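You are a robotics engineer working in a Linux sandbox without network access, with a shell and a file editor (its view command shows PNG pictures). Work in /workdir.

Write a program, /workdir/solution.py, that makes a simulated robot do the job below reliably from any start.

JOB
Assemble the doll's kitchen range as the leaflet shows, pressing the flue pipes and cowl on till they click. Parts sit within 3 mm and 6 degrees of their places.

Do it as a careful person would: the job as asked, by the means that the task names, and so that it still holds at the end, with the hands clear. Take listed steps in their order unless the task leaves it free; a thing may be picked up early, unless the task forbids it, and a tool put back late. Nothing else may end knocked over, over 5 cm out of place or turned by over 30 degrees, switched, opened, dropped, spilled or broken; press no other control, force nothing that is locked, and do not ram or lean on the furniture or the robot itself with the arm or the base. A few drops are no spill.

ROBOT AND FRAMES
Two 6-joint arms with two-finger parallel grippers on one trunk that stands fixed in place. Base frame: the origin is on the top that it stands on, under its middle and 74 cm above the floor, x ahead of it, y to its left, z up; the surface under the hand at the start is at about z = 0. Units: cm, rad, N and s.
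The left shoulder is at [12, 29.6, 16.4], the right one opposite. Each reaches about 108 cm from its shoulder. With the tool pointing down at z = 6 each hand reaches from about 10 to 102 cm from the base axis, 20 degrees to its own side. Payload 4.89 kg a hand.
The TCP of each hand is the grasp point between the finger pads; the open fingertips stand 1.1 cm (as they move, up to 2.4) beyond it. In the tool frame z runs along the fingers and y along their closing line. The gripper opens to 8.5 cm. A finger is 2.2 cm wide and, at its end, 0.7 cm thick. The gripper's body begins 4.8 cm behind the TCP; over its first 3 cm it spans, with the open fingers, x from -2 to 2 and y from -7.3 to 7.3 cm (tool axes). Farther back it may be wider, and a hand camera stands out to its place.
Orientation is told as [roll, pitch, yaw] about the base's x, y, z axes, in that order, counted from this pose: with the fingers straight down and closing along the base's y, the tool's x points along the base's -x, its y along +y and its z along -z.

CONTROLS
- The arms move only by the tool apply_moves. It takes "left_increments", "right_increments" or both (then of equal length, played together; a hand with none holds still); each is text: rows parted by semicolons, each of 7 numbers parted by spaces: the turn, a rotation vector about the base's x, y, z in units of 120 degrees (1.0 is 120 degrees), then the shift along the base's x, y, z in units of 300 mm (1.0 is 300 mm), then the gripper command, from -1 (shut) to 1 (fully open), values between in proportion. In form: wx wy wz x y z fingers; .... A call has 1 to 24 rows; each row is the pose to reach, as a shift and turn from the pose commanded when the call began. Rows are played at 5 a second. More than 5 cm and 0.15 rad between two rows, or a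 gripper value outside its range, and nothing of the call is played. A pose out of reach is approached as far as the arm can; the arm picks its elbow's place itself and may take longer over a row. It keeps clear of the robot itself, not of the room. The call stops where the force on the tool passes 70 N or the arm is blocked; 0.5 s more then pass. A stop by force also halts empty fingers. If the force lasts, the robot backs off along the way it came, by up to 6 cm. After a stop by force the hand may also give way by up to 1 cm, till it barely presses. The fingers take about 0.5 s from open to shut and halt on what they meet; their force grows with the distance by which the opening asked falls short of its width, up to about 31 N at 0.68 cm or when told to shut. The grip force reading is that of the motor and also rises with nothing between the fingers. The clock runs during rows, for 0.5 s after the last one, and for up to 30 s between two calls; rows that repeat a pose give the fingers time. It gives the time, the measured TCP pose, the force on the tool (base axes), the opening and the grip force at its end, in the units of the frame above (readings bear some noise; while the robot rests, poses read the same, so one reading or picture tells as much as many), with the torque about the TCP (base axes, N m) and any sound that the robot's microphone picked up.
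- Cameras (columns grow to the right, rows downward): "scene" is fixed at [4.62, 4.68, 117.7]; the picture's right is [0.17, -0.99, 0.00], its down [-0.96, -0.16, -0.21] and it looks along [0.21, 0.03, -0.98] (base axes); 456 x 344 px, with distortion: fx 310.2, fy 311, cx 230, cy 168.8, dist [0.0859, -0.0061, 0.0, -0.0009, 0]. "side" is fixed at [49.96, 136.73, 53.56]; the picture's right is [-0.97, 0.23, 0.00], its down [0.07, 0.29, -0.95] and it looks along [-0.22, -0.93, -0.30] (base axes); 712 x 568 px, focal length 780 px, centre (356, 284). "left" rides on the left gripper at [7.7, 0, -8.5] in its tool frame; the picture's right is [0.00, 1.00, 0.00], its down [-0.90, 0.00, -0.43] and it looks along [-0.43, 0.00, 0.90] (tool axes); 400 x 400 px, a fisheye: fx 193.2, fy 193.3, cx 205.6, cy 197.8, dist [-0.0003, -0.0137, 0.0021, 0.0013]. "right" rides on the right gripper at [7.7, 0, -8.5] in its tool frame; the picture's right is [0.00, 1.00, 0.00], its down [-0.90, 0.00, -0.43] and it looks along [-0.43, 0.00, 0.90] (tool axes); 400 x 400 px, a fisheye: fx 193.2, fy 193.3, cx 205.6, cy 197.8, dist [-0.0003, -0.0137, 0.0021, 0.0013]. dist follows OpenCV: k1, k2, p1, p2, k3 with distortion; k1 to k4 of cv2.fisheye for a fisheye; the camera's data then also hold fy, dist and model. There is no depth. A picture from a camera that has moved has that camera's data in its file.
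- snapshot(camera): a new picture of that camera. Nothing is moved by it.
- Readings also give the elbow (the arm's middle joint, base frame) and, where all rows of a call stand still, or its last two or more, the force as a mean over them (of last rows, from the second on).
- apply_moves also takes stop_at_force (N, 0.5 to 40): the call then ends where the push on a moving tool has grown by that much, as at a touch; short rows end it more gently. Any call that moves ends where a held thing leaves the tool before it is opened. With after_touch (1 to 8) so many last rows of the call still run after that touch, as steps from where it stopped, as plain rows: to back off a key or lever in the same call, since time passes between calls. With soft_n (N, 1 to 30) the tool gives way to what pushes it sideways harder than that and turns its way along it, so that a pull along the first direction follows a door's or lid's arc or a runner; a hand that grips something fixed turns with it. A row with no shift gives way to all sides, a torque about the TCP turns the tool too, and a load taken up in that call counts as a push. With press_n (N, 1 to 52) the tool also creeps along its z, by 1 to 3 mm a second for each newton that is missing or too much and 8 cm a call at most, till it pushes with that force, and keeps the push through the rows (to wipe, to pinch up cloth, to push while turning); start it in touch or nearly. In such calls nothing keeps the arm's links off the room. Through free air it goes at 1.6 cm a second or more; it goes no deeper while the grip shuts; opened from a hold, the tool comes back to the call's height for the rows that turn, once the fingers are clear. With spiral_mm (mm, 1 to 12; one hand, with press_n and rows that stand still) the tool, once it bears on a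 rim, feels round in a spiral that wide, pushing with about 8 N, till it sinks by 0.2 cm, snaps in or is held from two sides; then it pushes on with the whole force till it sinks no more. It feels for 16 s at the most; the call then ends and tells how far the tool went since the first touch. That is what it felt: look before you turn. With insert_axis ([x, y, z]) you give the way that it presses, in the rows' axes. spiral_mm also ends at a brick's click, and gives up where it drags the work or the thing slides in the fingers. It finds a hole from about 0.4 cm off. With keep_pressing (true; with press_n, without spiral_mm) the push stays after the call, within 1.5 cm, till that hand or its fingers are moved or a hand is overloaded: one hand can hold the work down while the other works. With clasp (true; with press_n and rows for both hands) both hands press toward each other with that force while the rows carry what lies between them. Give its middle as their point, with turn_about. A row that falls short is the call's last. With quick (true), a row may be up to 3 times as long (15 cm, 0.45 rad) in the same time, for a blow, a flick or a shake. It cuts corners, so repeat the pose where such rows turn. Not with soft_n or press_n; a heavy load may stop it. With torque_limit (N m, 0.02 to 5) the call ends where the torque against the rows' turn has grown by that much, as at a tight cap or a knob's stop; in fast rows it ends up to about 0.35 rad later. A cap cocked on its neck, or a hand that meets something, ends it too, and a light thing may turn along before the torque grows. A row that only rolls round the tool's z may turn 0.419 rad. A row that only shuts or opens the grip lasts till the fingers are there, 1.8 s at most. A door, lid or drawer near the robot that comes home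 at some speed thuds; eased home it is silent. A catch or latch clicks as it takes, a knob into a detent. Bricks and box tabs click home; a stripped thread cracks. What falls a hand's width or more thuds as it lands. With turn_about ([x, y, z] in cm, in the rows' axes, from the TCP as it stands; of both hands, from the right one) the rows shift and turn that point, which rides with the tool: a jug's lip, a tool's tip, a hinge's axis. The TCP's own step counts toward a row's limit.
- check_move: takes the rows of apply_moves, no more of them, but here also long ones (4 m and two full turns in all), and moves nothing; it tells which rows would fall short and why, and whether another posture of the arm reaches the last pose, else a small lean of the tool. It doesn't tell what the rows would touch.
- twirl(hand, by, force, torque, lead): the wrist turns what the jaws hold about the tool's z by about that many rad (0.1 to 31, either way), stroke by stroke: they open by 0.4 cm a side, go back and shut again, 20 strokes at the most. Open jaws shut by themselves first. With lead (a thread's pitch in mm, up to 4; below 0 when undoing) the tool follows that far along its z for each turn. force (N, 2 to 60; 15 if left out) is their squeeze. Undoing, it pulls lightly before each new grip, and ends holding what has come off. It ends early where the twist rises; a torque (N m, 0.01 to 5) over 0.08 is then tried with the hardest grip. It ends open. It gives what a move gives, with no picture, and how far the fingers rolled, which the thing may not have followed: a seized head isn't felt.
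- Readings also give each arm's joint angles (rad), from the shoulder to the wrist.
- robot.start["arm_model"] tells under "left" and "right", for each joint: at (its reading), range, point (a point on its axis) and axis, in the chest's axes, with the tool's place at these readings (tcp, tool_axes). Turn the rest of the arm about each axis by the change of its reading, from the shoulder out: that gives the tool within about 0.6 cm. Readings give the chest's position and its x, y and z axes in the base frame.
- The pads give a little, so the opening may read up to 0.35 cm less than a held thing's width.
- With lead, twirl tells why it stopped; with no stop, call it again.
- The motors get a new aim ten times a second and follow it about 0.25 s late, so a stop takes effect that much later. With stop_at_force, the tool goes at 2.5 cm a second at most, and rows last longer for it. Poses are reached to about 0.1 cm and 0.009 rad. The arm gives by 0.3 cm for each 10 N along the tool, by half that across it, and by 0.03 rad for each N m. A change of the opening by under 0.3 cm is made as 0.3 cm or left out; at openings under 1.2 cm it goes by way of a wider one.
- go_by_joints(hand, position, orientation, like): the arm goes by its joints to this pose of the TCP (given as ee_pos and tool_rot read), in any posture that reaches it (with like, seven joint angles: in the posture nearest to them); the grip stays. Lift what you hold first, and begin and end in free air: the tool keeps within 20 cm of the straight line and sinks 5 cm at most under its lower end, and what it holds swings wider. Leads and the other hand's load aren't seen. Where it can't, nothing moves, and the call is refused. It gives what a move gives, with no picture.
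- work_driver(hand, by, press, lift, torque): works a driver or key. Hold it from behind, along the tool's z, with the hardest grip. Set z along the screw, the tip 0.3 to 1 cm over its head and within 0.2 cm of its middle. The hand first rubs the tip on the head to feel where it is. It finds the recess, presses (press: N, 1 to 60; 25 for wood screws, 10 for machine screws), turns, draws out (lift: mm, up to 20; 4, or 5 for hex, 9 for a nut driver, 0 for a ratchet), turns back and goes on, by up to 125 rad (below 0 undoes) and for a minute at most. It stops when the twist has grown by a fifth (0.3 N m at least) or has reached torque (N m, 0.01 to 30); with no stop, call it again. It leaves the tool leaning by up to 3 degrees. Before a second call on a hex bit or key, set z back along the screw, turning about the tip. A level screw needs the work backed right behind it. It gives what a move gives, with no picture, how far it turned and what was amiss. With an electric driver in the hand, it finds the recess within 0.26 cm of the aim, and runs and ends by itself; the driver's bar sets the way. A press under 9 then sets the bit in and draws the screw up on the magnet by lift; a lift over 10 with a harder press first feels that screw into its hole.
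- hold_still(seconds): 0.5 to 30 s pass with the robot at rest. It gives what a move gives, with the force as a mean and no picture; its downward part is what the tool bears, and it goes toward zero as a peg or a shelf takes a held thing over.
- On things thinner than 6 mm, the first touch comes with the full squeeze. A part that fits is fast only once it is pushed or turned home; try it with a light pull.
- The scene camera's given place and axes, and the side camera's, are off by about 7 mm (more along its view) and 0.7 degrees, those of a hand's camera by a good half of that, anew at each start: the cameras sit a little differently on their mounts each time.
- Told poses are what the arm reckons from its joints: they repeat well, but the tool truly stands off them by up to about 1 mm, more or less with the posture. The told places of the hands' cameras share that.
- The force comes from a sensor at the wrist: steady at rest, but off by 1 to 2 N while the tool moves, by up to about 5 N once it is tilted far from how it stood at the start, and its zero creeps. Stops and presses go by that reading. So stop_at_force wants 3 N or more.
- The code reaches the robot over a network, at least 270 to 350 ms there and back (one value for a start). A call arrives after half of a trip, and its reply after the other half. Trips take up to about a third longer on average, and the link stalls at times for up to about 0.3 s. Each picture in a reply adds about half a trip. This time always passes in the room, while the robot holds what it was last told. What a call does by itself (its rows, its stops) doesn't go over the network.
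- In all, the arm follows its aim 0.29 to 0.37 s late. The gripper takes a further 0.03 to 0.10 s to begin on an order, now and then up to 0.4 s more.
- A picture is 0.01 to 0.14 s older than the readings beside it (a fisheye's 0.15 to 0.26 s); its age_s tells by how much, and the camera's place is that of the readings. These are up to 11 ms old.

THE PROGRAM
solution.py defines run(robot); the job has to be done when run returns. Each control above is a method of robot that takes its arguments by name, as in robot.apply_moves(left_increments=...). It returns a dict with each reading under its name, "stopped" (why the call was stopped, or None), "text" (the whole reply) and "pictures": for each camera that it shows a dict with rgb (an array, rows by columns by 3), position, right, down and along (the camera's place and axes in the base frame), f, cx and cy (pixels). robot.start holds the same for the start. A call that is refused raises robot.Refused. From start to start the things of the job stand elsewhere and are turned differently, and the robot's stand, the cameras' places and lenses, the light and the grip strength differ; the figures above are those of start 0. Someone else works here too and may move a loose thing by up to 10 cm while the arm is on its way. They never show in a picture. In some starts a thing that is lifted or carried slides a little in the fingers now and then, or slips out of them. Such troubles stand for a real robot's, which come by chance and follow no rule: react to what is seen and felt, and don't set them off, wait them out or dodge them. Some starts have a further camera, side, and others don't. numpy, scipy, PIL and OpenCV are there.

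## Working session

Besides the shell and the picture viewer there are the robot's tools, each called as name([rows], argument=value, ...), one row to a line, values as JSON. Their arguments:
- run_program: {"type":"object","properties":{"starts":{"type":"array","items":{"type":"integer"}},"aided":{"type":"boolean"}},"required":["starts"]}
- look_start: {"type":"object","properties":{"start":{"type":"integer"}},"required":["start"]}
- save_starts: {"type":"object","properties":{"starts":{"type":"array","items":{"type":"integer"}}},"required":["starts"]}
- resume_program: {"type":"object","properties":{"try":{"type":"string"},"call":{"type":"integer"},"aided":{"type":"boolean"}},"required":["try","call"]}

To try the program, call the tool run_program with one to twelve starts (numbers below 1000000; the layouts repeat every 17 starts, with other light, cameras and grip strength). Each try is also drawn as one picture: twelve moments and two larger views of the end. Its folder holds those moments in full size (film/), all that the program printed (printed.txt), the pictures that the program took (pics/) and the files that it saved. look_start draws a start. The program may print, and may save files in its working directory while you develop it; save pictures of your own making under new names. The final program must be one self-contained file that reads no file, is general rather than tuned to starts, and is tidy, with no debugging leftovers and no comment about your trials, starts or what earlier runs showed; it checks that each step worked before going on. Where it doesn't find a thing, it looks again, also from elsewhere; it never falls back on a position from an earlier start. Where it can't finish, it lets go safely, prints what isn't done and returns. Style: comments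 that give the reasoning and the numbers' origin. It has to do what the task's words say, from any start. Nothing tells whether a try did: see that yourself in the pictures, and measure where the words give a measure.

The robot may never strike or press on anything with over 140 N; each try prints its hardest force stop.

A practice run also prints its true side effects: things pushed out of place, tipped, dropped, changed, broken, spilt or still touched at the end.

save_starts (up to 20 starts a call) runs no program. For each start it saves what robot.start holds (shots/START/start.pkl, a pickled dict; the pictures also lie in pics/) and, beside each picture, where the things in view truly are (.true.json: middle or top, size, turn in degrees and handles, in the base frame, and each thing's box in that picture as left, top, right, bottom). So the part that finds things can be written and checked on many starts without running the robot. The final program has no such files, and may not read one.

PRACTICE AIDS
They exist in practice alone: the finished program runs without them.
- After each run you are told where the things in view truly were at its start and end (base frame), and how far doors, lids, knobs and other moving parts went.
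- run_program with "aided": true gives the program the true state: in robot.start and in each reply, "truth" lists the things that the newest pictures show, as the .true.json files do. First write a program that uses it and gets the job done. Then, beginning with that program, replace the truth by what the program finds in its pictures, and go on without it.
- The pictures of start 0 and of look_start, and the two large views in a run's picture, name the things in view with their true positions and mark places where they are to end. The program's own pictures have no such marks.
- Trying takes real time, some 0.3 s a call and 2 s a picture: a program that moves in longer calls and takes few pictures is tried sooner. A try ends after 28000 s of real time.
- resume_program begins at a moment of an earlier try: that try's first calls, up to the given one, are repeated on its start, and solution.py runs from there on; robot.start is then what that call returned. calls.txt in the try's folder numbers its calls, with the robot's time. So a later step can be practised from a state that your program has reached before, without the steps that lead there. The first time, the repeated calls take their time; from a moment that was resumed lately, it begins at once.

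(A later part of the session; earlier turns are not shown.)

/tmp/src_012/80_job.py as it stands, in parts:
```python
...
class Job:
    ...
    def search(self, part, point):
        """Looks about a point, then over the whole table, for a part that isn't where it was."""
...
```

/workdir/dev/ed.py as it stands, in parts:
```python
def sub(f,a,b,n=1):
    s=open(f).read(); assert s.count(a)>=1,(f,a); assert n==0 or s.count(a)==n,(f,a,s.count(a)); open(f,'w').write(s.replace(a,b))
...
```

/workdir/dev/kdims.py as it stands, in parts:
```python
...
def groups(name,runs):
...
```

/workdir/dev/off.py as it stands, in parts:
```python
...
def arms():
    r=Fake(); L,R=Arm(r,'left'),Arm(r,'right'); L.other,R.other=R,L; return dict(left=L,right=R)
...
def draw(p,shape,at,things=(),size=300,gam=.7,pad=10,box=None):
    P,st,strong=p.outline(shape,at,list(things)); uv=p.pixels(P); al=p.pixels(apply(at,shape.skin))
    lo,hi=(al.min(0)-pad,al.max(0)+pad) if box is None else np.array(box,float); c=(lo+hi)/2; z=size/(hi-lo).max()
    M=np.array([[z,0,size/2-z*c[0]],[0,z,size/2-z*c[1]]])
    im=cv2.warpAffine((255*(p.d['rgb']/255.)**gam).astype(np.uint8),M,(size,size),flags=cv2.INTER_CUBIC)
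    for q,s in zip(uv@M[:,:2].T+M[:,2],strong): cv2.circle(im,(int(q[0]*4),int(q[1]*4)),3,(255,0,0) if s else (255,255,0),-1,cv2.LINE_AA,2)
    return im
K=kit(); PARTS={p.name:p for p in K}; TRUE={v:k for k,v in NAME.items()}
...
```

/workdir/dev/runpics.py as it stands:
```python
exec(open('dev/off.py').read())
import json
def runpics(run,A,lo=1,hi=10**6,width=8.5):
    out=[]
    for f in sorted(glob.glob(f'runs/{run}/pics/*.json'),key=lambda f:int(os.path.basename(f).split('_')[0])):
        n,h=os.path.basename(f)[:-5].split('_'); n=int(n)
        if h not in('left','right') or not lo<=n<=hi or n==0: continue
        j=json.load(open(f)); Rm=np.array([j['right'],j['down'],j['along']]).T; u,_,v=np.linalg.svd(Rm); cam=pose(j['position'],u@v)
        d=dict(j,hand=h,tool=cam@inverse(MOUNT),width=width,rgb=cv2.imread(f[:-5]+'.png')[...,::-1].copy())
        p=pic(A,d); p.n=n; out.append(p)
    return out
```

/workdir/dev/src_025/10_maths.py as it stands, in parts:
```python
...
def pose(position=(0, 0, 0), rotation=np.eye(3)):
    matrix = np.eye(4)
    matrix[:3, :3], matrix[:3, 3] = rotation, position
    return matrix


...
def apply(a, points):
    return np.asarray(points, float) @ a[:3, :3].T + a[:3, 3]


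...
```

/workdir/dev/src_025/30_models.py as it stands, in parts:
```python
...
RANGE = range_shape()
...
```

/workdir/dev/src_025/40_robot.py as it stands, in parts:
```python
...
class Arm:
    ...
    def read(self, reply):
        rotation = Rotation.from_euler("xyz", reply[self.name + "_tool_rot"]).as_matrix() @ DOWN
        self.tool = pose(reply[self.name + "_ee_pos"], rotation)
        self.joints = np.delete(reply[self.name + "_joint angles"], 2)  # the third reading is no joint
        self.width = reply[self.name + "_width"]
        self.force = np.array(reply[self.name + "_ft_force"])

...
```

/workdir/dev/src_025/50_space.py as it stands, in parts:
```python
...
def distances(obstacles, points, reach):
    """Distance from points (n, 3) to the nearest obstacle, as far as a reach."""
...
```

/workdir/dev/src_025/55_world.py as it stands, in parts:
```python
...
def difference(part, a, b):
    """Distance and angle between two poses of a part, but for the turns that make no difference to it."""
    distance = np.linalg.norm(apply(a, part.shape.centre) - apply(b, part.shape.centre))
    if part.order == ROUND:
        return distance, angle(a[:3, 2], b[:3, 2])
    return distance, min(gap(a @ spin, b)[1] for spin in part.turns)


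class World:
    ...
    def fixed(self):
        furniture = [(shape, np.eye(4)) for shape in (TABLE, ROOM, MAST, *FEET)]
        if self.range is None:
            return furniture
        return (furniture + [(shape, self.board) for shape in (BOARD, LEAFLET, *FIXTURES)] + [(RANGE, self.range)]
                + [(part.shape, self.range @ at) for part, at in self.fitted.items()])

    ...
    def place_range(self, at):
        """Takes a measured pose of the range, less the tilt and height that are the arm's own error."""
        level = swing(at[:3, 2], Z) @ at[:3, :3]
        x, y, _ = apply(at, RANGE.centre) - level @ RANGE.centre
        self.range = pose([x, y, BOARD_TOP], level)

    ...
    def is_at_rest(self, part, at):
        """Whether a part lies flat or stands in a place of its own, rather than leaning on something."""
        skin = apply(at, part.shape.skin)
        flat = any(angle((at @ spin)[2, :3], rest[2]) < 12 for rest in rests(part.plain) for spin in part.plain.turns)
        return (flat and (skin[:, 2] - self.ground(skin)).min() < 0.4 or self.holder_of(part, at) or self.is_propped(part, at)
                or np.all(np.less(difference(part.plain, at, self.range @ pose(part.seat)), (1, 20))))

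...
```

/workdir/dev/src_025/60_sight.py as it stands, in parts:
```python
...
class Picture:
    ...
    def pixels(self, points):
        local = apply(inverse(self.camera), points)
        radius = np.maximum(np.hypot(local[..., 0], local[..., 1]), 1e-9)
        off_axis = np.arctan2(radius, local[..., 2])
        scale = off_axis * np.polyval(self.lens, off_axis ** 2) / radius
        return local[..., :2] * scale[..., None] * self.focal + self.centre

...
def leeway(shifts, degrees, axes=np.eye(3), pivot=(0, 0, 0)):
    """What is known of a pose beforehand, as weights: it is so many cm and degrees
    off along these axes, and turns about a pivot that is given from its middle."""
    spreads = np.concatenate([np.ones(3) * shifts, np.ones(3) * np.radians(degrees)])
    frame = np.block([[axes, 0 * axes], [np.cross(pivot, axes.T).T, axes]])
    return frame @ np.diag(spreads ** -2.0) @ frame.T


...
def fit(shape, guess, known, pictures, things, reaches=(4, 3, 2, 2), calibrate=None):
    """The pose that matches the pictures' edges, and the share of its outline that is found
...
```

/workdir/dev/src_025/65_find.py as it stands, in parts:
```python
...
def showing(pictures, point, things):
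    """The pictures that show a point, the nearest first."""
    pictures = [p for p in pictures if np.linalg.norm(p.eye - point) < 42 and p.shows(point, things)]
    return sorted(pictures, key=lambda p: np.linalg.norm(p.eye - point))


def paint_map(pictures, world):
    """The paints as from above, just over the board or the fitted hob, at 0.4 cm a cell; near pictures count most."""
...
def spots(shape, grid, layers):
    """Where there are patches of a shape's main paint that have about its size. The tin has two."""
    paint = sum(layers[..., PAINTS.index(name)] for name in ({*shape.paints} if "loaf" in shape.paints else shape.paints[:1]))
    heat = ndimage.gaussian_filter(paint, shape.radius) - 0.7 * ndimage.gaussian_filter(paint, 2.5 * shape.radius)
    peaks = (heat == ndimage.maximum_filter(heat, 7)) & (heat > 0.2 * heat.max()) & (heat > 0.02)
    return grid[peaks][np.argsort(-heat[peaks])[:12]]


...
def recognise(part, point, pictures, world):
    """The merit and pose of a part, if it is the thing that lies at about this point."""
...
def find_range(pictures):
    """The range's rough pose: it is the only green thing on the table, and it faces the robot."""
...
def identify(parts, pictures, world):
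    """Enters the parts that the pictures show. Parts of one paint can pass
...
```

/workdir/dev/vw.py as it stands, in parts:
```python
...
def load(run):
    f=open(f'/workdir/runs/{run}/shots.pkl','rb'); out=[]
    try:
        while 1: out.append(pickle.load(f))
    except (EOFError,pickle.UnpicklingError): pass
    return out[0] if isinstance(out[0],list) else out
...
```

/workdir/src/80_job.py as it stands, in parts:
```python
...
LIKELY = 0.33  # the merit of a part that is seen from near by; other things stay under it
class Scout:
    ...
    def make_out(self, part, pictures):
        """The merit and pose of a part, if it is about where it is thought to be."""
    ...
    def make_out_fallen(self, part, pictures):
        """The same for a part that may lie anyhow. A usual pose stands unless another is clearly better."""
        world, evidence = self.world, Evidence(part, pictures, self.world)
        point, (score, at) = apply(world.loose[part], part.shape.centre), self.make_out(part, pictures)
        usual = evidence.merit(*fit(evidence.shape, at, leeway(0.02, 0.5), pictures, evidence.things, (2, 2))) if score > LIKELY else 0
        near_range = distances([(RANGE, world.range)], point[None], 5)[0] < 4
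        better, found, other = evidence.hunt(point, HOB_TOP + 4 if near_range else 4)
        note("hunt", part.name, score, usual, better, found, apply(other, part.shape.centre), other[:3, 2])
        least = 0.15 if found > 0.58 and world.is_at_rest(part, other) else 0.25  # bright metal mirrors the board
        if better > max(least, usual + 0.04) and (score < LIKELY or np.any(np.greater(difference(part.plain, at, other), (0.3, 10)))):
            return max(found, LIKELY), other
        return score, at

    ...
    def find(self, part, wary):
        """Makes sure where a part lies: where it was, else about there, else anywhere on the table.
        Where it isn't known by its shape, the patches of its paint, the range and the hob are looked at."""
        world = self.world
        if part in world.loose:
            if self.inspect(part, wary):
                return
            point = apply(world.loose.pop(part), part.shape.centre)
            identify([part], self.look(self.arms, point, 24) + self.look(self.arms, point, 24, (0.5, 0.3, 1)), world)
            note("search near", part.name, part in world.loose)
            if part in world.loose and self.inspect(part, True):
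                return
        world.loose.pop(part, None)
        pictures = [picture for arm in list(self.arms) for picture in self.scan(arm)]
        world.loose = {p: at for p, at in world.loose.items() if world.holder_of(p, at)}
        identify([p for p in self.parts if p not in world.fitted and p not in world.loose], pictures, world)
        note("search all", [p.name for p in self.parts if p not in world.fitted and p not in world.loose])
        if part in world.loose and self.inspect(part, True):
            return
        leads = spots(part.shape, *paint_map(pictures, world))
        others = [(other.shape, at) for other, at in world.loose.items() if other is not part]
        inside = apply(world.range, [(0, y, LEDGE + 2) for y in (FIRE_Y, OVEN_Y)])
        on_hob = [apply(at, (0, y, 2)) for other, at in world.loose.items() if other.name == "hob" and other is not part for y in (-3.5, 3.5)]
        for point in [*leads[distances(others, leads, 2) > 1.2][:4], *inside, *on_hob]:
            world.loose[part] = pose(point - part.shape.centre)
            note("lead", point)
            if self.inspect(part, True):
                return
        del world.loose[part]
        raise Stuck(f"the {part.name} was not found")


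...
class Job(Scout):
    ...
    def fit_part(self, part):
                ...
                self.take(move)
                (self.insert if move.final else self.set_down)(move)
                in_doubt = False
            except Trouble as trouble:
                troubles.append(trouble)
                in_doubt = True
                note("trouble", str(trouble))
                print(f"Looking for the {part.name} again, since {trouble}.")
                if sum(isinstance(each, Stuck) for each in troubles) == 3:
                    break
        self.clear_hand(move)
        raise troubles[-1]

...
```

View /tmp/a.png

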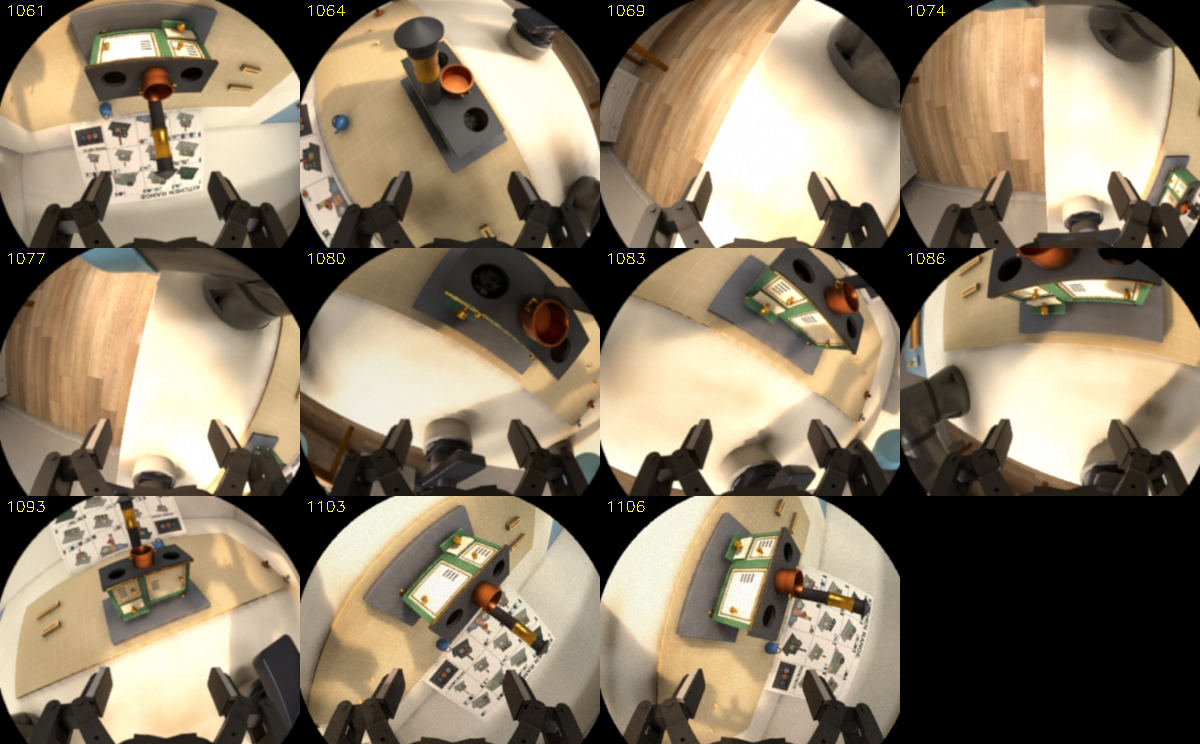

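```bash
cd /workdir && cat src/67_fallen.py && cat > dev/t_118.py <<'EOF'
exec(open('dev/runpics.py').read())
A=arms(); P=runpics('025_start118',A,hi=130)
print([(p.n,p.arm.name[0]) for p in P])
L=[p for p in P if p.arm.name=='left']; Rr=[p for p in P if p.arm.name=='right']
W=World(); at=find_range(L[:7])
for h,c in (('left',L[7:12]),('right',Rr[:5])):
    at,f=fit(RANGE,at,leeway((1, 1, 0.05), (0.1, 0.1, 2)), c, [], (12, 10, 8, 6, 5, 4, 3, 2, 2), A[h]); print(at[:3,3],f)
W.range=W.board=at; W.place_range(at); W.board=W.range
S=L[:7]+Rr[5:12]
identify(K,S,W)
for p,a in W.loose.items(): print(p.name,apply(a,p.shape.centre),a[2,2].round(2))
pickle.dump(dict(at=W.range,mount={h:A[h].mount for h in A},loose={p.name:a for p,a in W.loose.items()}),open('/tmp/c118.pkl','wb'))
c=PARTS['cover']; W.loose={}
for pt in spots(c.shape,*paint_map(S,W)):
    s,a=recognise(c,pt,S,W); print(pt,round(s,2),None if a is None else (apply(a,c.shape.centre),a[2,2].round(2)))
s,a=recognise(c,np.array([19.8,-33,1.5]),S,W); print('true',s,None if a is None else (apply(a,c.shape.centre),a[2,2].round(2)))
v=showing(S,np.array([19.8,-33,1.5]),W.fixed())
ims=[draw(p,c.shape,pose((19.8,-33,1.)),size=300,pad=40,gam=1.2) for p in v[:4]]
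cv2.imwrite('/tmp/a.png',np.hstack(ims)[...,::-1])
EOF
time ./py dev/t_118.py
```

```text
# --------------------------------------------------------------------------
# A part that has fallen may lean on anything, or stick in the range. Its pose
# is sought among all, as the one that explains what the known things don't.
# --------------------------------------------------------------------------

# What else a part may be seen against. The leaflet's drawings have any tone.
BACKDROPS = {**TONES, "wood": ((-0.4, 0.45, 0.05), (0.25, 0.15, 0.03)), "paper": ((0, 0, 0), (0.35, 0.08, 0.03))}
PALE = ("table", "board", "paper", "cream", "silver")  # any of these can look like any other
SUPPORTED = 0.43  # a little under the support of a part that looks just like its backdrop


def likeness(tone, paint):
    """Upright faces and the range's inside get about two thirds of the light, or far less."""
    mean, spread = BACKDROPS[paint]
    return density(tone, mean, spread) + density(tone, np.add(mean, (-0.45, 0, 0)), np.hypot(spread, (0.45, 0.04, 0.012)))


@lru_cache(maxsize=None)
def aspects(shape):
    """A shape as it is seen from 300 directions: these, and for each one
    100 points that are spread evenly over its picture, their paints and its area."""
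    heights, bearings = spread(1, 2 / 300), 2.4 * np.arange(300)
    directions = np.column_stack([np.sqrt(1 - heights ** 2) * f(bearings) for f in (np.cos, np.sin)] + [heights])
    cell = shape.radius / 20
    cells = cell * np.array(list(itertools.product(range(-21, 22), repeat=2)))
    points, paints, areas = [], [], []
    for direction in directions:
        rays = unit(cells @ swing(Z, direction)[:, :2].T - 20 * direction)
        depths, members = shape.cast(shape.centre + 20 * direction, rays)
        hits = np.flatnonzero(np.isfinite(depths))
        chosen = hits[np.linspace(0, len(hits) - 1, 100).astype(int)]
        points.append(20 * direction + depths[chosen, None] * rays[chosen])
        paints.append([PAINTS.index(paint) for paint in shape.paints[members[chosen]]])
        areas.append(len(hits) * cell ** 2)
    return directions, np.array(points), np.array(paints), np.array(areas)


class Evidence:
    """What some pictures say of a part: for each pixel and paint, from -1 where
    the pixel is like what is known to be there to 1 where it is like the paint."""

    def __init__(self, part, pictures, world):
        self.part, self.shape, self.things = part.plain, part.plain.shape, world.things(part.shape)
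        self.pictures, self.layers = pictures, []
        for picture in pictures:
            tone, (depths, paints) = tones(picture, world)[0], backdrop(picture, self.things)
            known = 0.01 + sum(cv2.dilate(np.uint8(paints == name), np.ones((3, 3))) * likeness(tone, name)
                               for name in BACKDROPS if np.any(paints == name))
            votes = np.zeros((400, 400, len(PAINTS)), np.float32)
            for paint in set(self.shape.paints):
                own = likeness(tone, paint) + 0.6 * known * (paint in PALE) * np.isin(paints, PALE)
                votes[..., PAINTS.index(paint)] = np.isin(paints, list(BACKDROPS)) * (own - known) / (own + known)
            self.layers.append((depths, votes))

    def weigh(self, middles, rotations):
        """For many poses, the votes of the pixels that the part would be seen in, and their number."""
        directions, points, paints, areas = aspects(self.shape)
        total = count = np.zeros(len(middles))
        for picture, (depths, votes) in zip(self.pictures, self.layers):
            toward = picture.eye - middles
            aspect = (np.einsum("nji,nj->ni", rotations, toward) @ directions.T).argmax(axis=1)
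            placed = points[aspect] @ rotations.transpose(0, 2, 1) + middles[:, None]
            column, row = np.moveaxis(np.clip(picture.pixels(placed).round().astype(int), 0, 399), -1, 0)
            seen = np.linalg.norm(placed - picture.eye, axis=-1) < depths[row, column] + 0.2
            pixels = areas[aspect] * picture.focal[0] ** 2 / (toward ** 2).sum(axis=1)
            total = total + pixels * (seen * votes[row, column, paints[aspect]]).mean(axis=1)
            count = count + pixels * seen.mean(axis=1)
        return total, count

    def support(self, at):
        """From 0 where the part's paints aren't seen at a pose to 1; a half where it would look like its backdrop."""
        total, count = self.weigh(apply(at, self.shape.centre)[None], at[None, :3, :3])
        return float(total[0] + count[0]) / (2 * count[0] + 20)

    def merit(self, at, found):
        """How much a pose explains by paints and edges. A part has to touch something, and can't be in it."""
        space = room(self.things, self.shape, at, 0.5)
        sunk = space < -0.35 and not self.part.is_door  # a door may only be the wrong way round
        return found * (2 * self.support(at) - 1) * (0.5 if sunk else 1 if -0.35 < space < 0.25 else 0.7)

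    def climb(self, point, height):
        """The likeliest poses over about a point, up to a height. Of many random ones the
        better are kept, and each is moved by ever smaller random steps where that helps it."""
        random = np.random.default_rng(0)

        def jumped(middles, rotations, shift, degrees):
            spins = Rotation.from_rotvec(random.normal(0, np.radians(degrees), middles.shape)).as_matrix()
            return middles + random.normal(0, shift, middles.shape), spins @ rotations

        middles, rotations = jumped(point * (1, 1, 0) + np.linspace(Z, height * Z, 8000), np.eye(3), (2.5, 2.5, 0), 120)
        scores = self.weigh(middles, rotations)[0]
        for size, kept in zip(np.geomspace(1, 0.08, 18), np.geomspace(300, 30, 18).astype(int)):
            best = np.argsort(-scores)[:kept]
            steps = np.tile([0] + [size] * 5 + [size / 2] * 4, kept)[:, None]
            middles, rotations = jumped(middles[best].repeat(10, axis=0), rotations[best].repeat(10, axis=0), 0.6 * steps, 25 * steps)
            scores = self.weigh(middles, rotations)[0]
            best = 10 * np.arange(kept) + scores.reshape(kept, 10).argmax(axis=1)
            middles, rotations, scores = middles[best], rotations[best], scores[best]
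        return [pose(middles[i] - rotations[i] @ self.shape.centre, rotations[i]) for i in np.argsort(-scores)]

    def hunt(self, point, height):
        """The merit, the share of the outline that is found and the pose, for the best of eight that differ."""
        guesses = []
        for guess in self.climb(point, height):
            if len(guesses) < 8 and all(np.any(np.greater(difference(self.part, guess, other), (0.6, 20))) for other in guesses):
                guesses.append(guess)
        fits = [fit(self.shape, guess, leeway(0.3, 8), self.pictures, self.things, (8, 6, 4, 3, 2, 2)) for guess in guesses]
        return max(((self.merit(at, found), found, at) for at, found in fits), key=lambda result: result[0])
[(6, 'l'), (10, 'l'), (13, 'l'), (17, 'l'), (20, 'l'), (24, 'l'), (27, 'l'), (31, 'l'), (35, 'l'), (38, 'l'), (42, 'l'), (45, 'l'), (61, 'r'), (65, 'r'), (68, 'r'), (72, 'r'), (75, 'r'), (79, 'r'), (83, 'r'), (86, 'r'), (90, 'r'), (93, 'r'), (97, 'r'), (100, 'r'), (104, 'r'), (110, 'r'), (124, 'r')]
[25.137  6.999  0.92 ] 0.7088687094204642
[25.093  6.988  0.888] 0.6459380077401482
fire door [37.988 38.229  1.307] 0.0
cowl [39.365  5.698  1.9  ] 1.0
long pipe [26.849 -6.69   1.712] 0.0
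ash pan [29.982 22.006  1.822] 1.0
brass pipe [ 41.493 -18.091   1.703] -0.0
lid [ 26.248 -28.889   1.826] 1.0
oven door [37.042 31.984  3.71 ] 1.0
pot [ 16.044 -21.779   1.624] 0.86
hob [39.031 19.533  1.867] 1.0
coal [ 4.974 23.751  0.846] 1.0
kettle [43.016 -2.661  2.921] 1.0
grate [8.183 5.951 0.572] 1.0
loaf tin [10.064 27.238  0.941] 1.0
cover [-7.268 29.467  1.073] 1.0
[40.  17.6  1.6] 0.18 (array([39.739, 17.727,  1.968]), np.float64(1.0))
[10.8  3.6  1.6] 0.16 (array([11.127,  3.497,  1.103]), np.float64(1.0))
[ 7.2 22.   1.6] 0.12 (array([ 7.507, 21.78 ,  0.546]), np.float64(0.95))
[40.  21.2  1.6] 0.15 (array([40.122, 21.38 ,  2.002]), np.float64(1.0))
[-6.  28.8  1.6] 0.28 (array([-7.268, 29.467,  1.073]), np.float64(1.0))
[37.2 21.6  1.6] 0.17 (array([37.516, 21.245,  1.933]), np.float64(-0.57))
[37.2 17.6  1.6] 0.19 (array([36.87 , 17.393,  1.881]), np.float64(-0.58))
[ 19.6 -32.4   1.6] 0.23 (array([ 19.685, -33.006,   1.488]), np.float64(0.83))
[10.8 19.2  1.6] 0.06 (array([11.836, 18.625,  1.055]), np.float64(1.0))
[ 15.2 -39.6   1.6] 0.22 (array([ 14.952, -40.358,   1.069]), np.float64(1.0))
[ 50.  -20.4   1.6] 0.11 (array([ 50.65 , -21.617,   1.415]), np.float64(0.89))
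[ 15.2 -55.6   1.6] 0.17 (array([ 14.82 , -55.612,   1.014]), np.float64(-0.57))
true 0.23190804742112736 (array([ 19.685, -33.005,   1.487]), np.float64(0.83))
real	1m17.729s
user	1m17.033s
sys	0m0.627s
```

View /tmp/a.png

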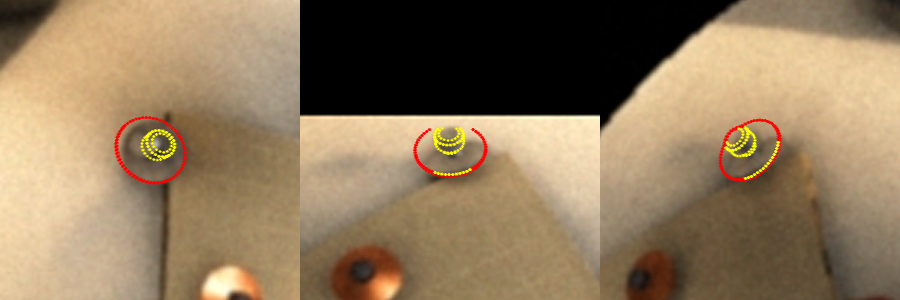

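```bash
cd /workdir && cat > dev/t_118b.py <<'EOF'
exec(open('dev/runpics.py').read())
DEBUG=True
A=arms(); C=pickle.load(open('/tmp/c118.pkl','rb'))
for h in A: A[h].mount=C['mount'][h]
P={p.n:p for p in runpics('025_start118',A,lo=1060)}
W=World(); W.range=W.board=C['at']; W.met=set(PARTS)
for p in K[:11]: W.fitted[p]=pose(p.seat)
W.loose={PARTS[n]:C['loose'][n] for n in ('kettle','lid','cover')}
c=PARTS['cover']; S=Scout.__new__(Scout); S.world=W; S.parts=K
def show(t,s,a): print(t,round(s,2),None if a is None else (apply(a,c.shape.centre),a[2,2].round(2)),flush=True)
show('first',*S.make_out(c,[P[1069]]))
del W.loose[c]
identify([c],[P[1074],P[1077]],W); show('near',0,W.loose.get(c))
for pt in spots(c.shape,*paint_map([P[1074],P[1077]],W)): show(pt,*recognise(c,pt,[P[1074],P[1077]],W))
ims=[]
for ns in ((1080,1083),(1080,1083,1086),(1080,1083,1086,1093)):
    pp=[P[n] for n in ns]; s,a=S.make_out_fallen(c,pp); show(ns,s,a)
    if s>=LIKELY: W.loose[c]=a; ims+=[draw(p,c.shape,a,size=200,pad=30,gam=1.2) for p in pp[-2:]]; print('rest',W.is_at_rest(c,a))
cv2.imwrite('/tmp/a.png',np.hstack(ims)[...,::-1])
EOF
time ./py dev/t_118b.py
```

```text
first 0.2 (array([-8.039, 30.355,  1.076]), np.float64(1.0))
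near 0 (array([18.872, 10.81 ,  3.093]), np.float64(0.99))
[13.2 16.8  1.6] 0.19 (array([13.276, 16.741,  1.074]), np.float64(1.0))
[13.2  9.6  1.6] 0.12 (array([13.282, 11.305,  1.073]), np.float64(1.0))
[20.  11.2  1.6] 0.23 (array([18.872, 10.81 ,  3.093]), np.float64(0.99))
[20.4  6.4  1.6] 0.0 None
[-2.4 24.4  1.6] 0.0 None
[30.  14.4  1.6] 0.0 None
[6.4 1.6 1.6] 0.0 None
[-6.  -2.   1.6] 0.0 None
hunt cover 0.0 0 0.05924629076684373 0.26192909335518033 [13.718  7.44   9.555] [-0.749  0.3    0.591]
(1080, 1083) 0.0 (array([18.746, 10.871,  3.225]), np.float64(0.96))
hunt cover 0.0 0 0.21983377575928373 0.3503097623717098 [22.821  6.071  7.177] [-0.189  0.587 -0.787]
(1080, 1083, 1086) 0.0 (array([18.924, 10.771,  3.076]), np.float64(0.97))
hunt cover 0.0 0 0.16960648118375427 0.3140583446861368 [22.884  6.125  7.077] [-0.255  0.495 -0.831]
(1080, 1083, 1086, 1093) 0.0 (array([18.942, 10.791,  3.16 ]), np.float64(0.97))
Traceback (most recent call last):
  File "/workdir/dev/t_118b.py", line 19, in <module>
    cv2.imwrite('/tmp/a.png',np.hstack(ims)[...,::-1])
                             ~~~~~~~~~^^^^^
    return _nx.concatenate(arrs, 1, dtype=dtype, casting=casting)
           ~~~~~~~~~~~~~~~^^^^^^^^^^^^^^^^^^^^^^^^^^^^^^^^^^^^^^^
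ValueError: need at least one array to concatenate

real	0m15.650s
user	0m14.692s
sys	0m0.952s
```

View /tmp/a.png

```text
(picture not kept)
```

```bash
cd /workdir && grep -H "hunt" runs/0{19,20,21,22,23,24}_*/printed.txt | python3 -c "
import sys,re
rows=[]
for l in sys.stdin:
    run=l.split('/')[1]; m=re.search(r'hunt ([a-z ]+?) (-?[\d.]+) (-?[\d.]+) (-?[\d.]+) (-?[\d.]+) (.*)',l)
    if not m: print('?',l[:150]); continue
    s,u,b,f=map(float,m.groups()[1:5])
    if b>0.15 and b>u+0.04 and f<0.56: rows.append((f,b,s,m.group(1),run,m.group(6)[:60]))
for r in sorted(rows): print(*r)
"; cat dev/sub.py | head -60; cat dev/build.sh
```

```text
_A=('oven door','fire door'); _B=('ash pan','hob','kettle'); _C=('hob','long pipe','brass pipe','cowl'); _D=('hob','pot','cover','lid')
SUBSETS={213:_A,214:_A,215:_A,216:_A,217:_A,218:_A,219:_B,220:_B,221:_B,222:_B,223:_C,224:_D}
DROPS={n:(1,.08) for n in range(200,300)}
CAP=1050
#!/bin/sh
# usage: build.sh [extra files]: concatenates src/*.py (+ extras) into solution.py
cd /workdir; cat src/*.py "$@" > solution.py; python3 -m py_compile solution.py
```

```bash
cd /workdir && ls runs | tail -50 | tr '\n' ' '; ls runs/022_*7 | head; cat dev/log.py | head -70
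```

```text
021_start96 021_start99 022_start101 022_start102 022_start104 022_start105 022_start108 022_start109 022_start110 022_start111 022_start112 022_start114 022_start115 022_start116 023_start200 023_start201 023_start202 023_start203 023_start204 023_start205 023_start206 023_start207 023_start208 023_start209 023_start210 023_start212 024_start213 024_start214 024_start215 024_start216 024_start217 024_start218 024_start219 024_start220 024_start221 024_start222 024_start223 024_start224 025_start117 025_start118 025_start119 025_start120 025_start121 025_start122 025_start123 025_start124 025_start125 025_start126 025_start127 025_start128 
# ---- development only
import pickle,time,re,traceback
_S=dict(job=None,shots=[],truth={},t=0)
def _f(v):
    if isinstance(v,(bool,np.bool_,str)) or v is None: return str(v)
    if isinstance(v,np.ndarray) and v.shape==(6,): return '[%.2f %.2f %.2f|%.1f %.1f %.1f]'%(*v[:3],*np.degrees(v[3:]))
    if isinstance(v,(tuple,list,np.ndarray)): return '('+' '.join(_f(x) for x in v)+')'
    return '%.2f'%v if isinstance(v,(float,np.floating)) else str(v)
def note(*a): print('%4d p%d c%d'%(_S['t'],len(_S['shots'])-1,_S.get('calls',0)),' '.join(_f(v) for v in a),flush=True,file=_L)
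_L=open('log.txt','w'); _T=open('trace.txt','w')
def trace(m): print(_S['t'],_f(m),file=_T,flush=True)
class _Robot:
    def __init__(s,r): s.r=r; s.start=r.start; s.Refused=r.Refused
    def apply_moves(s,**k):
        if _S['t']>_S.get('cap',1e9): raise TimeoutError('cap')
        r=s.r.apply_moves(**k); _S['t']=r['time']; _S['calls']=_S.get('calls',0)+1
        l=[l for l in r['text'].split('\n') if re.search('sound|click|heard|thud',l)]
        if l: note('SOUND',l)
        if 'out of reach' in r['text']: note('SHORT',[l for l in r['text'].split('\n') if 'out of reach' in l])
        if r['stopped'] and 'force on the tool changed' not in r['stopped']: note('STOP',r['stopped'])
        return r
    def check_move(s,**k):
        r=s.r.check_move(**k); _S['calls']=_S.get('calls',0)+1
        if 'fall short' in r['text']: note('CANNOT',r['text'][:200].replace('\n',' '))
        return r
    def snapshot(s,camera):
        r=s.r.snapshot(camera=camera); _S['last']=r; _S['calls']=_S.get('calls',0)+1
        for t in r.get('truth') or []: _S['truth'][t['name']]=t
        return r
_P=open('shots.pkl','wb')
_init=Picture.__init__
def _picture(self,arm):
    _init(self,arm); j=_S['job']; w=j.world; d=dict(_S['last']['pictures'][arm.name]); d['png']=cv2.imencode('.png',d.pop('rgb'))[1]
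    d.update(tag=traceback.extract_stack()[-2].name+'<'+'<'.join(f.name for f in traceback.extract_stack()[-3:-6:-1]),hand=arm.name,tool=arm.tool,width=arm.width,truth=dict(_S['truth']),mount=arm.mount,range=w.range,board=w.board,other=(arm.other.tool,arm.other.width,arm.other.load and (arm.other.load[0].name,arm.other.load[1])),
             loose={p.name:a for p,a in w.loose.items()},fitted={p.name:a for p,a in w.fitted.items()},load=arm.load and (arm.load[0].name,arm.load[1]))
    _S['shots'].append(d); pickle.dump(d,_P); _P.flush()
    N={'grate':'fire grate','coal':'glowing coal heap','fire door':'fire door panel','oven door':'oven door panel','hob':'hob plate','cover':'hotplate cover','pot':'stew pot','lid':'stew pot lid','kettle':'tiny kettle','long pipe':'long flue pipe','brass pipe':'brass flue pipe','cowl':'flue cowl'}
    now={t['name']:t for t in _S['last'].get('truth') or []}
    if arm.load and N.get(arm.load[0].name,arm.load[0].name) in now:
        p=arm.load[0]; t=now[N.get(p.name,p.name)]; at=arm.tool@arm.load[1]
        note('   TRUTH held',np.array(t['centre'])-apply(at,p.shape.centre),'tool',(np.array(t['centre'])-apply(at,p.shape.centre))@arm.tool[:3,:3],'tilt',t['tilt'],int(round(angle(at[:3,2],Z))))
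    if 'check' in d['tag'] and w.fitted and 'check' in _S['shots'][-2]['tag']:
        p=list(w.fitted)[-1]; t=now.get(N.get(p.name,p.name))
        if t: note('   TRUTH seat',np.array(t['centre'])-apply(w.range,np.add(p.seat,p.shape.centre)),'yaw',t['yaw'],'tilt',t['tilt'])
Picture.__init__=_picture
_jinit=Job.__init__
def _job(self,robot): _jinit(self,robot); _S['job']=self
Job.__init__=_job
_run=run
# forced drops for practice: DROPS={start: (first, later)} chances
_S.update(drop=None,count={},rng=None,chance=None)
_way=Scout.way_to
def _way_to(self,arm,target):
    rows=_way(self,arm,target); caller=[f.name for f in traceback.extract_stack()[-4:-1]]
    if rows and arm.load and _S['chance'] and 'clear_hand' not in caller:
        n=_S['count'].get(arm.load[0].name,0); _S['count'][arm.load[0].name]=n+1
        if _S['rng'].uniform()<_S['chance'][n>0]: _S['drop']=(arm,int(len(rows)*_S['rng'].uniform(.02,.8)))
    return rows
Scout.way_to=_way_to
_moves=_Robot.apply_moves
def _dropping(s,**k):
    if not _S['drop']: return _moves(s,**k)
    arm,n=_S['drop']; key=arm.name+'_increments'; rows=[r.split() for r in k[key].split(';')]
    if n>=len(rows): _S['drop']=(arm,n-len(rows)); return _moves(s,**k)
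    _S['drop']=None; rows=(rows+rows[-1:]*2)[:min(24,n+3)]
    for r in rows[-3:]: r[6]='%.3f'%min(1,2*(arm.width+1.3)/WIDE-1)
    r=s.r.apply_moves(**{key:'; '.join(' '.join(x) for x in rows)})
    r=dict(s.r.apply_moves(**{key:'0 0 0 0 0 0 -1; 0 0 0 0 0 0 -1'})); note('FORCED DROP',arm.load[0].name,np.array(r[arm.name+'_ee_pos'])); r['stopped']='the held thing left the tool'; return r
_Robot.apply_moves=_droppingls: cannot access 'runs/022_*7': No such file or directory
```

```bash
cd /workdir && sed -n '70,100p' dev/log.py; grep -H " hunt " runs/0{19,20,21,22,23,24}_*/log.txt | python3 -c "
import sys,re
rows=[];n=0
for l in sys.stdin:
    run=l.split('/')[1]; m=re.search(r':\s*(\d+) p.*hunt ([a-z ]+?) (-?[\d.]+) (-?[\d.]+) (-?[\d.]+) (-?[\d.]+) (.*)',l)
    if not m: print('?',l[:150]); continue
    s,u,b,f=map(float,m.groups()[2:6]); n+=1
    if b>0.2 and b>u+0.04 and f<0.53: rows.append((f,b,s,m.group(2),run[:3]+run[9:],m.group(1),m.group(7)[:60]))
print(n)
for r in sorted(rows): print(*r)
"
```

```text
_Robot.apply_moves=_dropping
def _quick(robot,names):
    _S['cap']=CAP; job=Job(robot); job.get_bearings(); note('found',[p.name for p in job.parts if p not in job.world.loose])
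    for p in job.parts:
        if names and p.name not in names or p.host and p.host not in [q.name for q in job.world.fitted]: continue
        t=_S['t']
        try: job.fit_part(p); note('DONE',p.name,_S['t']-t)
        except Exception as e:
            note('FAILED',p.name,repr(e) if isinstance(e,Trouble) else traceback.format_exc()); print('FAILED',p.name,repr(e)[:100])
            break
    _S['cap']=1e9
    job.withdraw()
def run(robot):
    import os
    n=int(os.getcwd().split('start')[1].split('_')[0]) if 'start' in os.getcwd() else -1
    _S['chance']=DROPS.get(n); _S['rng']=np.random.default_rng(n)
    try: _quick(_Robot(robot),SUBSETS[n]) if n in SUBSETS else _run(_Robot(robot))
    except Exception: print(traceback.format_exc()[-600:]); note(traceback.format_exc())
    finally: note('end; cpu',time.process_time())
817
0.36 0.21 0.22 ash pan 023208 1671 (19.17 8.14 2.22) (0.07 -0.25 -0.97)
0.39 0.22 0.06 coal 023212 1772 (42.06 66.42 1.19) (-0.04 0.30 -0.95)
0.4 0.26 0.0 coal 023212 1764 (42.08 66.42 1.04) (-0.18 -0.04 -0.98)
0.41 0.24 0.0 coal 023212 2152 (42.21 66.33 1.24) (0.18 0.41 -0.90)
0.44 0.24 0.0 coal 023212 1290 (25.74 62.79 1.23) (-0.57 -0.38 -0.73)
0.44 0.29 0.0 coal 023212 2179 (42.46 65.90 1.84) (0.75 -0.44 0.50)
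0.45 0.23 0.0 oven door 023200 1952 (32.76 22.47 4.72) (-0.17 0.07 0.98)
0.45 0.24 -0.0 grate 023200 186 (23.34 12.23 1.43) (-0.02 -0.76 0.65)
0.45 0.26 0.0 coal 023212 1704 (45.10 63.98 1.84) (0.63 -0.54 0.55)
0.45 0.29 0.0 coal 023212 1659 (46.25 62.65 1.59) (0.77 -0.63 0.03)
0.45 0.29 0.0 fire door 024215 344 (39.24 15.46 3.76) (0.03 -0.76 0.65)
0.45 0.3 0.0 coal 023212 1710 (44.90 63.79 2.00) (0.53 -0.79 0.32)
0.46 0.25 0.0 coal 023212 1696 (45.24 63.94 1.64) (0.70 -0.69 -0.19)
0.46 0.28 -0.0 grate 023200 194 (23.11 12.21 1.97) (-0.02 -0.28 -0.96)
0.46 0.29 0.0 coal 023212 946 (26.21 60.51 1.79) (0.16 0.69 0.71)
0.47 0.27 0.0 coal 023212 1576 (46.08 62.47 1.37) (0.63 -0.76 -0.16)
0.47 0.28 0.0 fire door 023208 3326 (-10.08 1.56 2.53) (0.17 -0.50 -0.85)
0.47 0.34 0.0 coal 023212 2173 (41.90 65.53 1.17) (0.17 -0.86 -0.47)
0.48 0.26 0.0 coal 023210 700 (25.73 13.10 10.02) (-0.22 -0.06 -0.97)
0.48 0.3 0.0 coal 023212 1653 (46.17 62.60 1.62) (0.74 -0.67 0.02)
0.48 0.31 0.0 coal 023212 716 (44.66 61.47 1.16) (0.66 -0.63 -0.41)
0.49 0.23 0.0 coal 023212 2166 (41.86 65.31 2.71) (0.48 -0.55 -0.68)
0.49 0.24 0.0 hob 023205 199 (32.59 8.36 -1.21) (-0.70 0.19 0.69)
0.49 0.3 0.0 fire door 023202 2011 (33.09 6.46 2.10) (0.29 0.81 -0.51)
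0.49 0.32 0.0 coal 023212 1017 (23.89 61.04 1.49) (-0.57 -0.79 -0.21)
0.49 0.32 0.05 coal 023212 978 (25.49 60.60 1.81) (-0.01 0.93 0.37)
0.51 0.26 0.0 coal 023212 1220 (32.53 59.89 4.48) (0.25 0.82 0.51)
0.51 0.3 0.0 coal 023212 1563 (46.21 62.73 1.63) (0.80 -0.60 -0.06)
0.51 0.33 0.0 coal 023212 1010 (23.88 61.12 1.47) (-0.58 -0.78 -0.24)
0.51 0.37 0.0 coal 023212 1231 (26.42 62.23 1.66) (0.05 -0.95 -0.30)
0.52 0.23 0.0 coal 023212 1898 (40.16 61.23 6.50) (-0.19 -0.54 0.82)
0.52 0.25 0.0 coal 023212 1645 (46.36 62.68 2.05) (0.72 -0.65 0.23)
0.52 0.33 0.34 coal 023210 716 (25.77 13.37 10.66) (0.16 0.43 0.89)
0.52 0.33 0.35 coal 023210 707 (25.96 13.13 10.73) (0.50 0.04 0.86)
0.52 0.34 0.0 coal 023212 1524 (46.13 62.67 1.37) (0.66 -0.70 -0.26)
```

```bash
cd /workdir && cat > /tmp/e2.py <<'EOF'
exec(open('dev/ed.py').read())
sub(J,'''        if better > max(least, usual + 0.04) and (score < LIKELY or np.any(np.greater(difference(part.plain, at, other), (0.3, 10)))):
            return max(found, LIKELY), other
''','''        differs = score < LIKELY or np.any(np.greater(difference(part.plain, at, other), (0.3, 10)))
        if differs and better > max(least, usual + 0.04) and found > 0.43:  # any patterned face offers a third of an outline
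            return found, other
''')
sub(J,'''        leads = spots(part.shape, *paint_map(pictures, world))
        others = [(other.shape, at) for other, at in world.loose.items() if other is not part]
''','''        others = [(other.shape, at) for other, at in world.loose.items() if other is not part]
        leads = [point for point in spots(part.shape, *paint_map(pictures, world)) if distances(others, point[None], 2)[0] > 1.2]
        likest = np.argsort([-recognise(part, point, pictures, world)[0] for point in leads])
        leads = [lead for i in dict.fromkeys([*likest[:4], *range(4)]) for lead in leads[i:i + 1]]
''')
sub(J,'''for point in [*leads[distances(others, leads, 2) > 1.2][:4], *inside, *on_hob]:''','''for point in [*leads, *inside, *on_hob]:''')
sub(J,'''        Where it isn't known by its shape, the patches of its paint, the range and the hob are looked at."""''',
'''        Where that fails, the likest and the largest patches of its paint, the range and the hob are looked at."""''')
sub(J,'''                if sum(isinstance(each, Stuck) for each in troubles) == 3:
                    break
''','''                stuck = sum(isinstance(each, Stuck) for each in troubles) * isinstance(trouble, Stuck)
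                if stuck == 2:  # it may be something else that is taken for it, so the whole table is searched
                    world.loose.pop(part, None)
                if stuck == 4:
                    break
''')
EOF
python3 /tmp/e2.py && grep -n "Stuck" src/*.py && sed -n '/def distances/,/^$/p' src/50_space.py; cat runs/025_start119/printed.txt | cut -c1-130; grep -n "class Trouble" -A8 src/*.py
```

```text
src/40_robot.py:9:class Stuck(Trouble):
src/80_job.py:249:        raise Stuck(f"the {part.name} was not found")
src/80_job.py:481:            raise Stuck(f"the {part.name} can't be taken")
src/80_job.py:597:                stuck = sum(isinstance(each, Stuck) for each in troubles) * isinstance(trouble, Stuck)
def distances(obstacles, points, reach):
    """Distance from points (n, 3) to the nearest obstacle, as far as a reach."""
    result = np.full(len(points), float(reach))
    for shape, at in obstacles:
        local = (points - at[:3, 3]) @ at[:3, :3]
        near = np.all((local > shape.low - reach) & (local < shape.high + reach), axis=1)
        if near.any():
            result[near] = np.minimum(result[near], shape.distance(local[near]))
    return result

Looking for the coal again, since stopped in row 7 (right hand): the held thing left the tool; the commanded pose is now the measu
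Looking for the oven door again, since the oven door did not go in.
Looking for the oven door again, since the oven door did not go in.
Looking for the oven door again, since the oven door did not go in.
Looking for the oven door again, since the oven door did not go in.
Looking for the oven door again, since the oven door did not go in.
Looking for the pot again, since stopped in row 5 (right hand): the held thing left the tool; the commanded pose is now the measur
Looking for the pot again, since stopped in row 9 (right hand): the held thing left the tool; the commanded pose is now the measur
Looking for the pot again, since the pot did not go in.
The range is assembled.
src/40_robot.py:5:class Trouble(Exception):
src/40_robot.py-6-    """A step went wrong in a way that a new look and a new try may mend."""
src/40_robot.py-7-
src/40_robot.py-8-
src/40_robot.py-9-class Stuck(Trouble):
src/40_robot.py-10-    """No step was found, so that a new try is likely to end the same way."""
src/40_robot.py-11-
src/40_robot.py-12-
src/40_robot.py-13-WIDE = 8.52  # the jaws' full opening
```

```bash
cd /workdir && sed -i 's/if stuck == 4:/if stuck == 3:/' src/80_job.py && cat > dev/t_119.py <<'EOF'
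exec(open('dev/runpics.py').read())
A=arms(); P=runpics('025_start119',A)
print(len(P))
print(' | '.join('%d%s %.0f,%.0f,%.0f'%(p.n,p.arm.name[0],*p.eye) for p in P[40:170]))
EOF
./py dev/t_119.py
```

```text
234
237r 26,31,16 | 255r 30,36,16 | 260r 23,38,17 | 263r 23,28,16 | 266r 17,33,16 | 279r 21,3,22 | 308r 17,15,17 | 314r 22,6,19 | 317r 34,28,16 | 320r 32,23,16 | 333r 29,-9,16 | 348r 40,-7,16 | 353r 25,-9,16 | 366r 9,11,15 | 373r 9,11,15 | 380r 9,11,15 | 388r 9,11,14 | 395r 9,11,14 | 421r 16,15,15 | 424r 21,6,17 | 427r 43,34,18 | 431r 38,40,20 | 443r 23,12,26 | 450r 23,13,26 | 458r 23,12,26 | 465r 23,12,26 | 472r 23,12,26 | 479r 23,12,26 | 487r 23,12,26 | 494r 23,13,26 | 501r 23,12,26 | 508r 23,12,26 | 516r 23,12,26 | 523r 23,12,26 | 530r 23,12,26 | 594r 43,34,18 | 597r 32,36,18 | 600r 37,25,20 | 613r 23,-3,26 | 620r 23,-3,26 | 627r 23,-3,26 | 635r 23,-3,26 | 642r 23,-3,26 | 649r 23,-3,26 | 656r 23,-3,26 | 663r 23,-3,26 | 671r 23,-3,26 | 678r 23,-3,26 | 685r 23,-3,26 | 692r 23,-3,26 | 699r 23,-3,26 | 722r 43,34,18 | 725r 32,36,18 | 728r 36,25,18 | 740l 36,40,21 | 752l 23,12,27 | 759l 23,13,26 | 766l 23,12,26 | 774l 23,12,26 | 781l 23,12,26 | 788l 23,12,26 | 795l 23,12,26 | 802l 23,12,26 | 809l 23,12,26 | 817l 23,13,26 | 824l 23,12,26 | 831l 23,12,26 | 838l 23,12,26 | 861l 43,34,19 | 864l 32,36,19 | 869l 37,25,21 | 881l 23,-3,27 | 888l 23,-4,26 | 895l 23,-3,26 | 903l 23,-3,26 | 910l 23,-4,26 | 917l 23,-4,26 | 924l 23,-4,26 | 931l 23,-3,26 | 938l 23,-4,26 | 945l 23,-4,26 | 953l 23,-3,26 | 960l 23,-3,26 | 967l 23,-4,26 | 1000l 43,35,19 | 1003l 32,37,19 | 1006l 37,38,22 | 1018l 23,9,28 | 1025l 23,9,28 | 1032l 23,9,28 | 1039l 23,9,28 | 1046l 23,9,28 | 1054l 23,9,28 | 1061l 23,9,28 | 1068l 23,9,28 | 1075l 23,9,28 | 1082l 23,9,28 | 1089l 23,9,28 | 1096l 23,9,28 | 1103l 23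,9,28 | 1161l 43,34,19 | 1164l 32,36,19 | 1167l 37,39,20 | 1180l 23,11,26 | 1205l 14,9,18 | 1208l 20,-0,20 | 1211l 45,43,16 | 1216l 33,28,9 | 1231l 29,3,21 | 1243l 36,-5,17 | 1248l 34,5,19 | 1263l 23,-2,17 | 1270l 23,-2,17 | 1296l 14,15,19 | 1299l 20,6,21 | 1302l 46,23,17 | 1309l 39,27,16 | 1321l 25,15,22 | 1333l 17,11,21 | 1336l 22,1,23 | 1339l 46,-1,17 | 1342l 35,9,8 | 1354l 29,5,28 | 1373l 19,11,24 | 1376l 24,1,26 | 1379l 42,-14,16 | 1386l 46,-21,8 | 1400l 29,5,32 | 1407l 28,6,32 | 1414l 28,6,32
```

```bash
cd /workdir && cat > dev/t_119.py <<'EOF'
exec(open('dev/runpics.py').read())
A=arms(); P={p.n:p for p in runpics('025_start119',A,lo=300,hi=1210)}
ims=[]
for n in (314,424,443,613,752,1018,1180,1205):
    p=P[n]; c=p.pixels(np.array([23.5,5.5,7.5])); lo=c-75
    z=2; M=np.array([[z,0,-z*lo[0]],[0,z,-z*lo[1]]])
    im=cv2.warpAffine((255*(p.d['rgb']/255.)**.6).astype(np.uint8),M,(300,300),flags=cv2.INTER_CUBIC); cv2.putText(im,str(n),(5,15),0,.5,(255,255,0)); ims.append(im)
cv2.imwrite('/tmp/a.png',np.vstack([np.hstack(ims[i:i+4]) for i in (0,4)])[...,::-1])
EOF
./py dev/t_119.py
```

```text
(no output)
```

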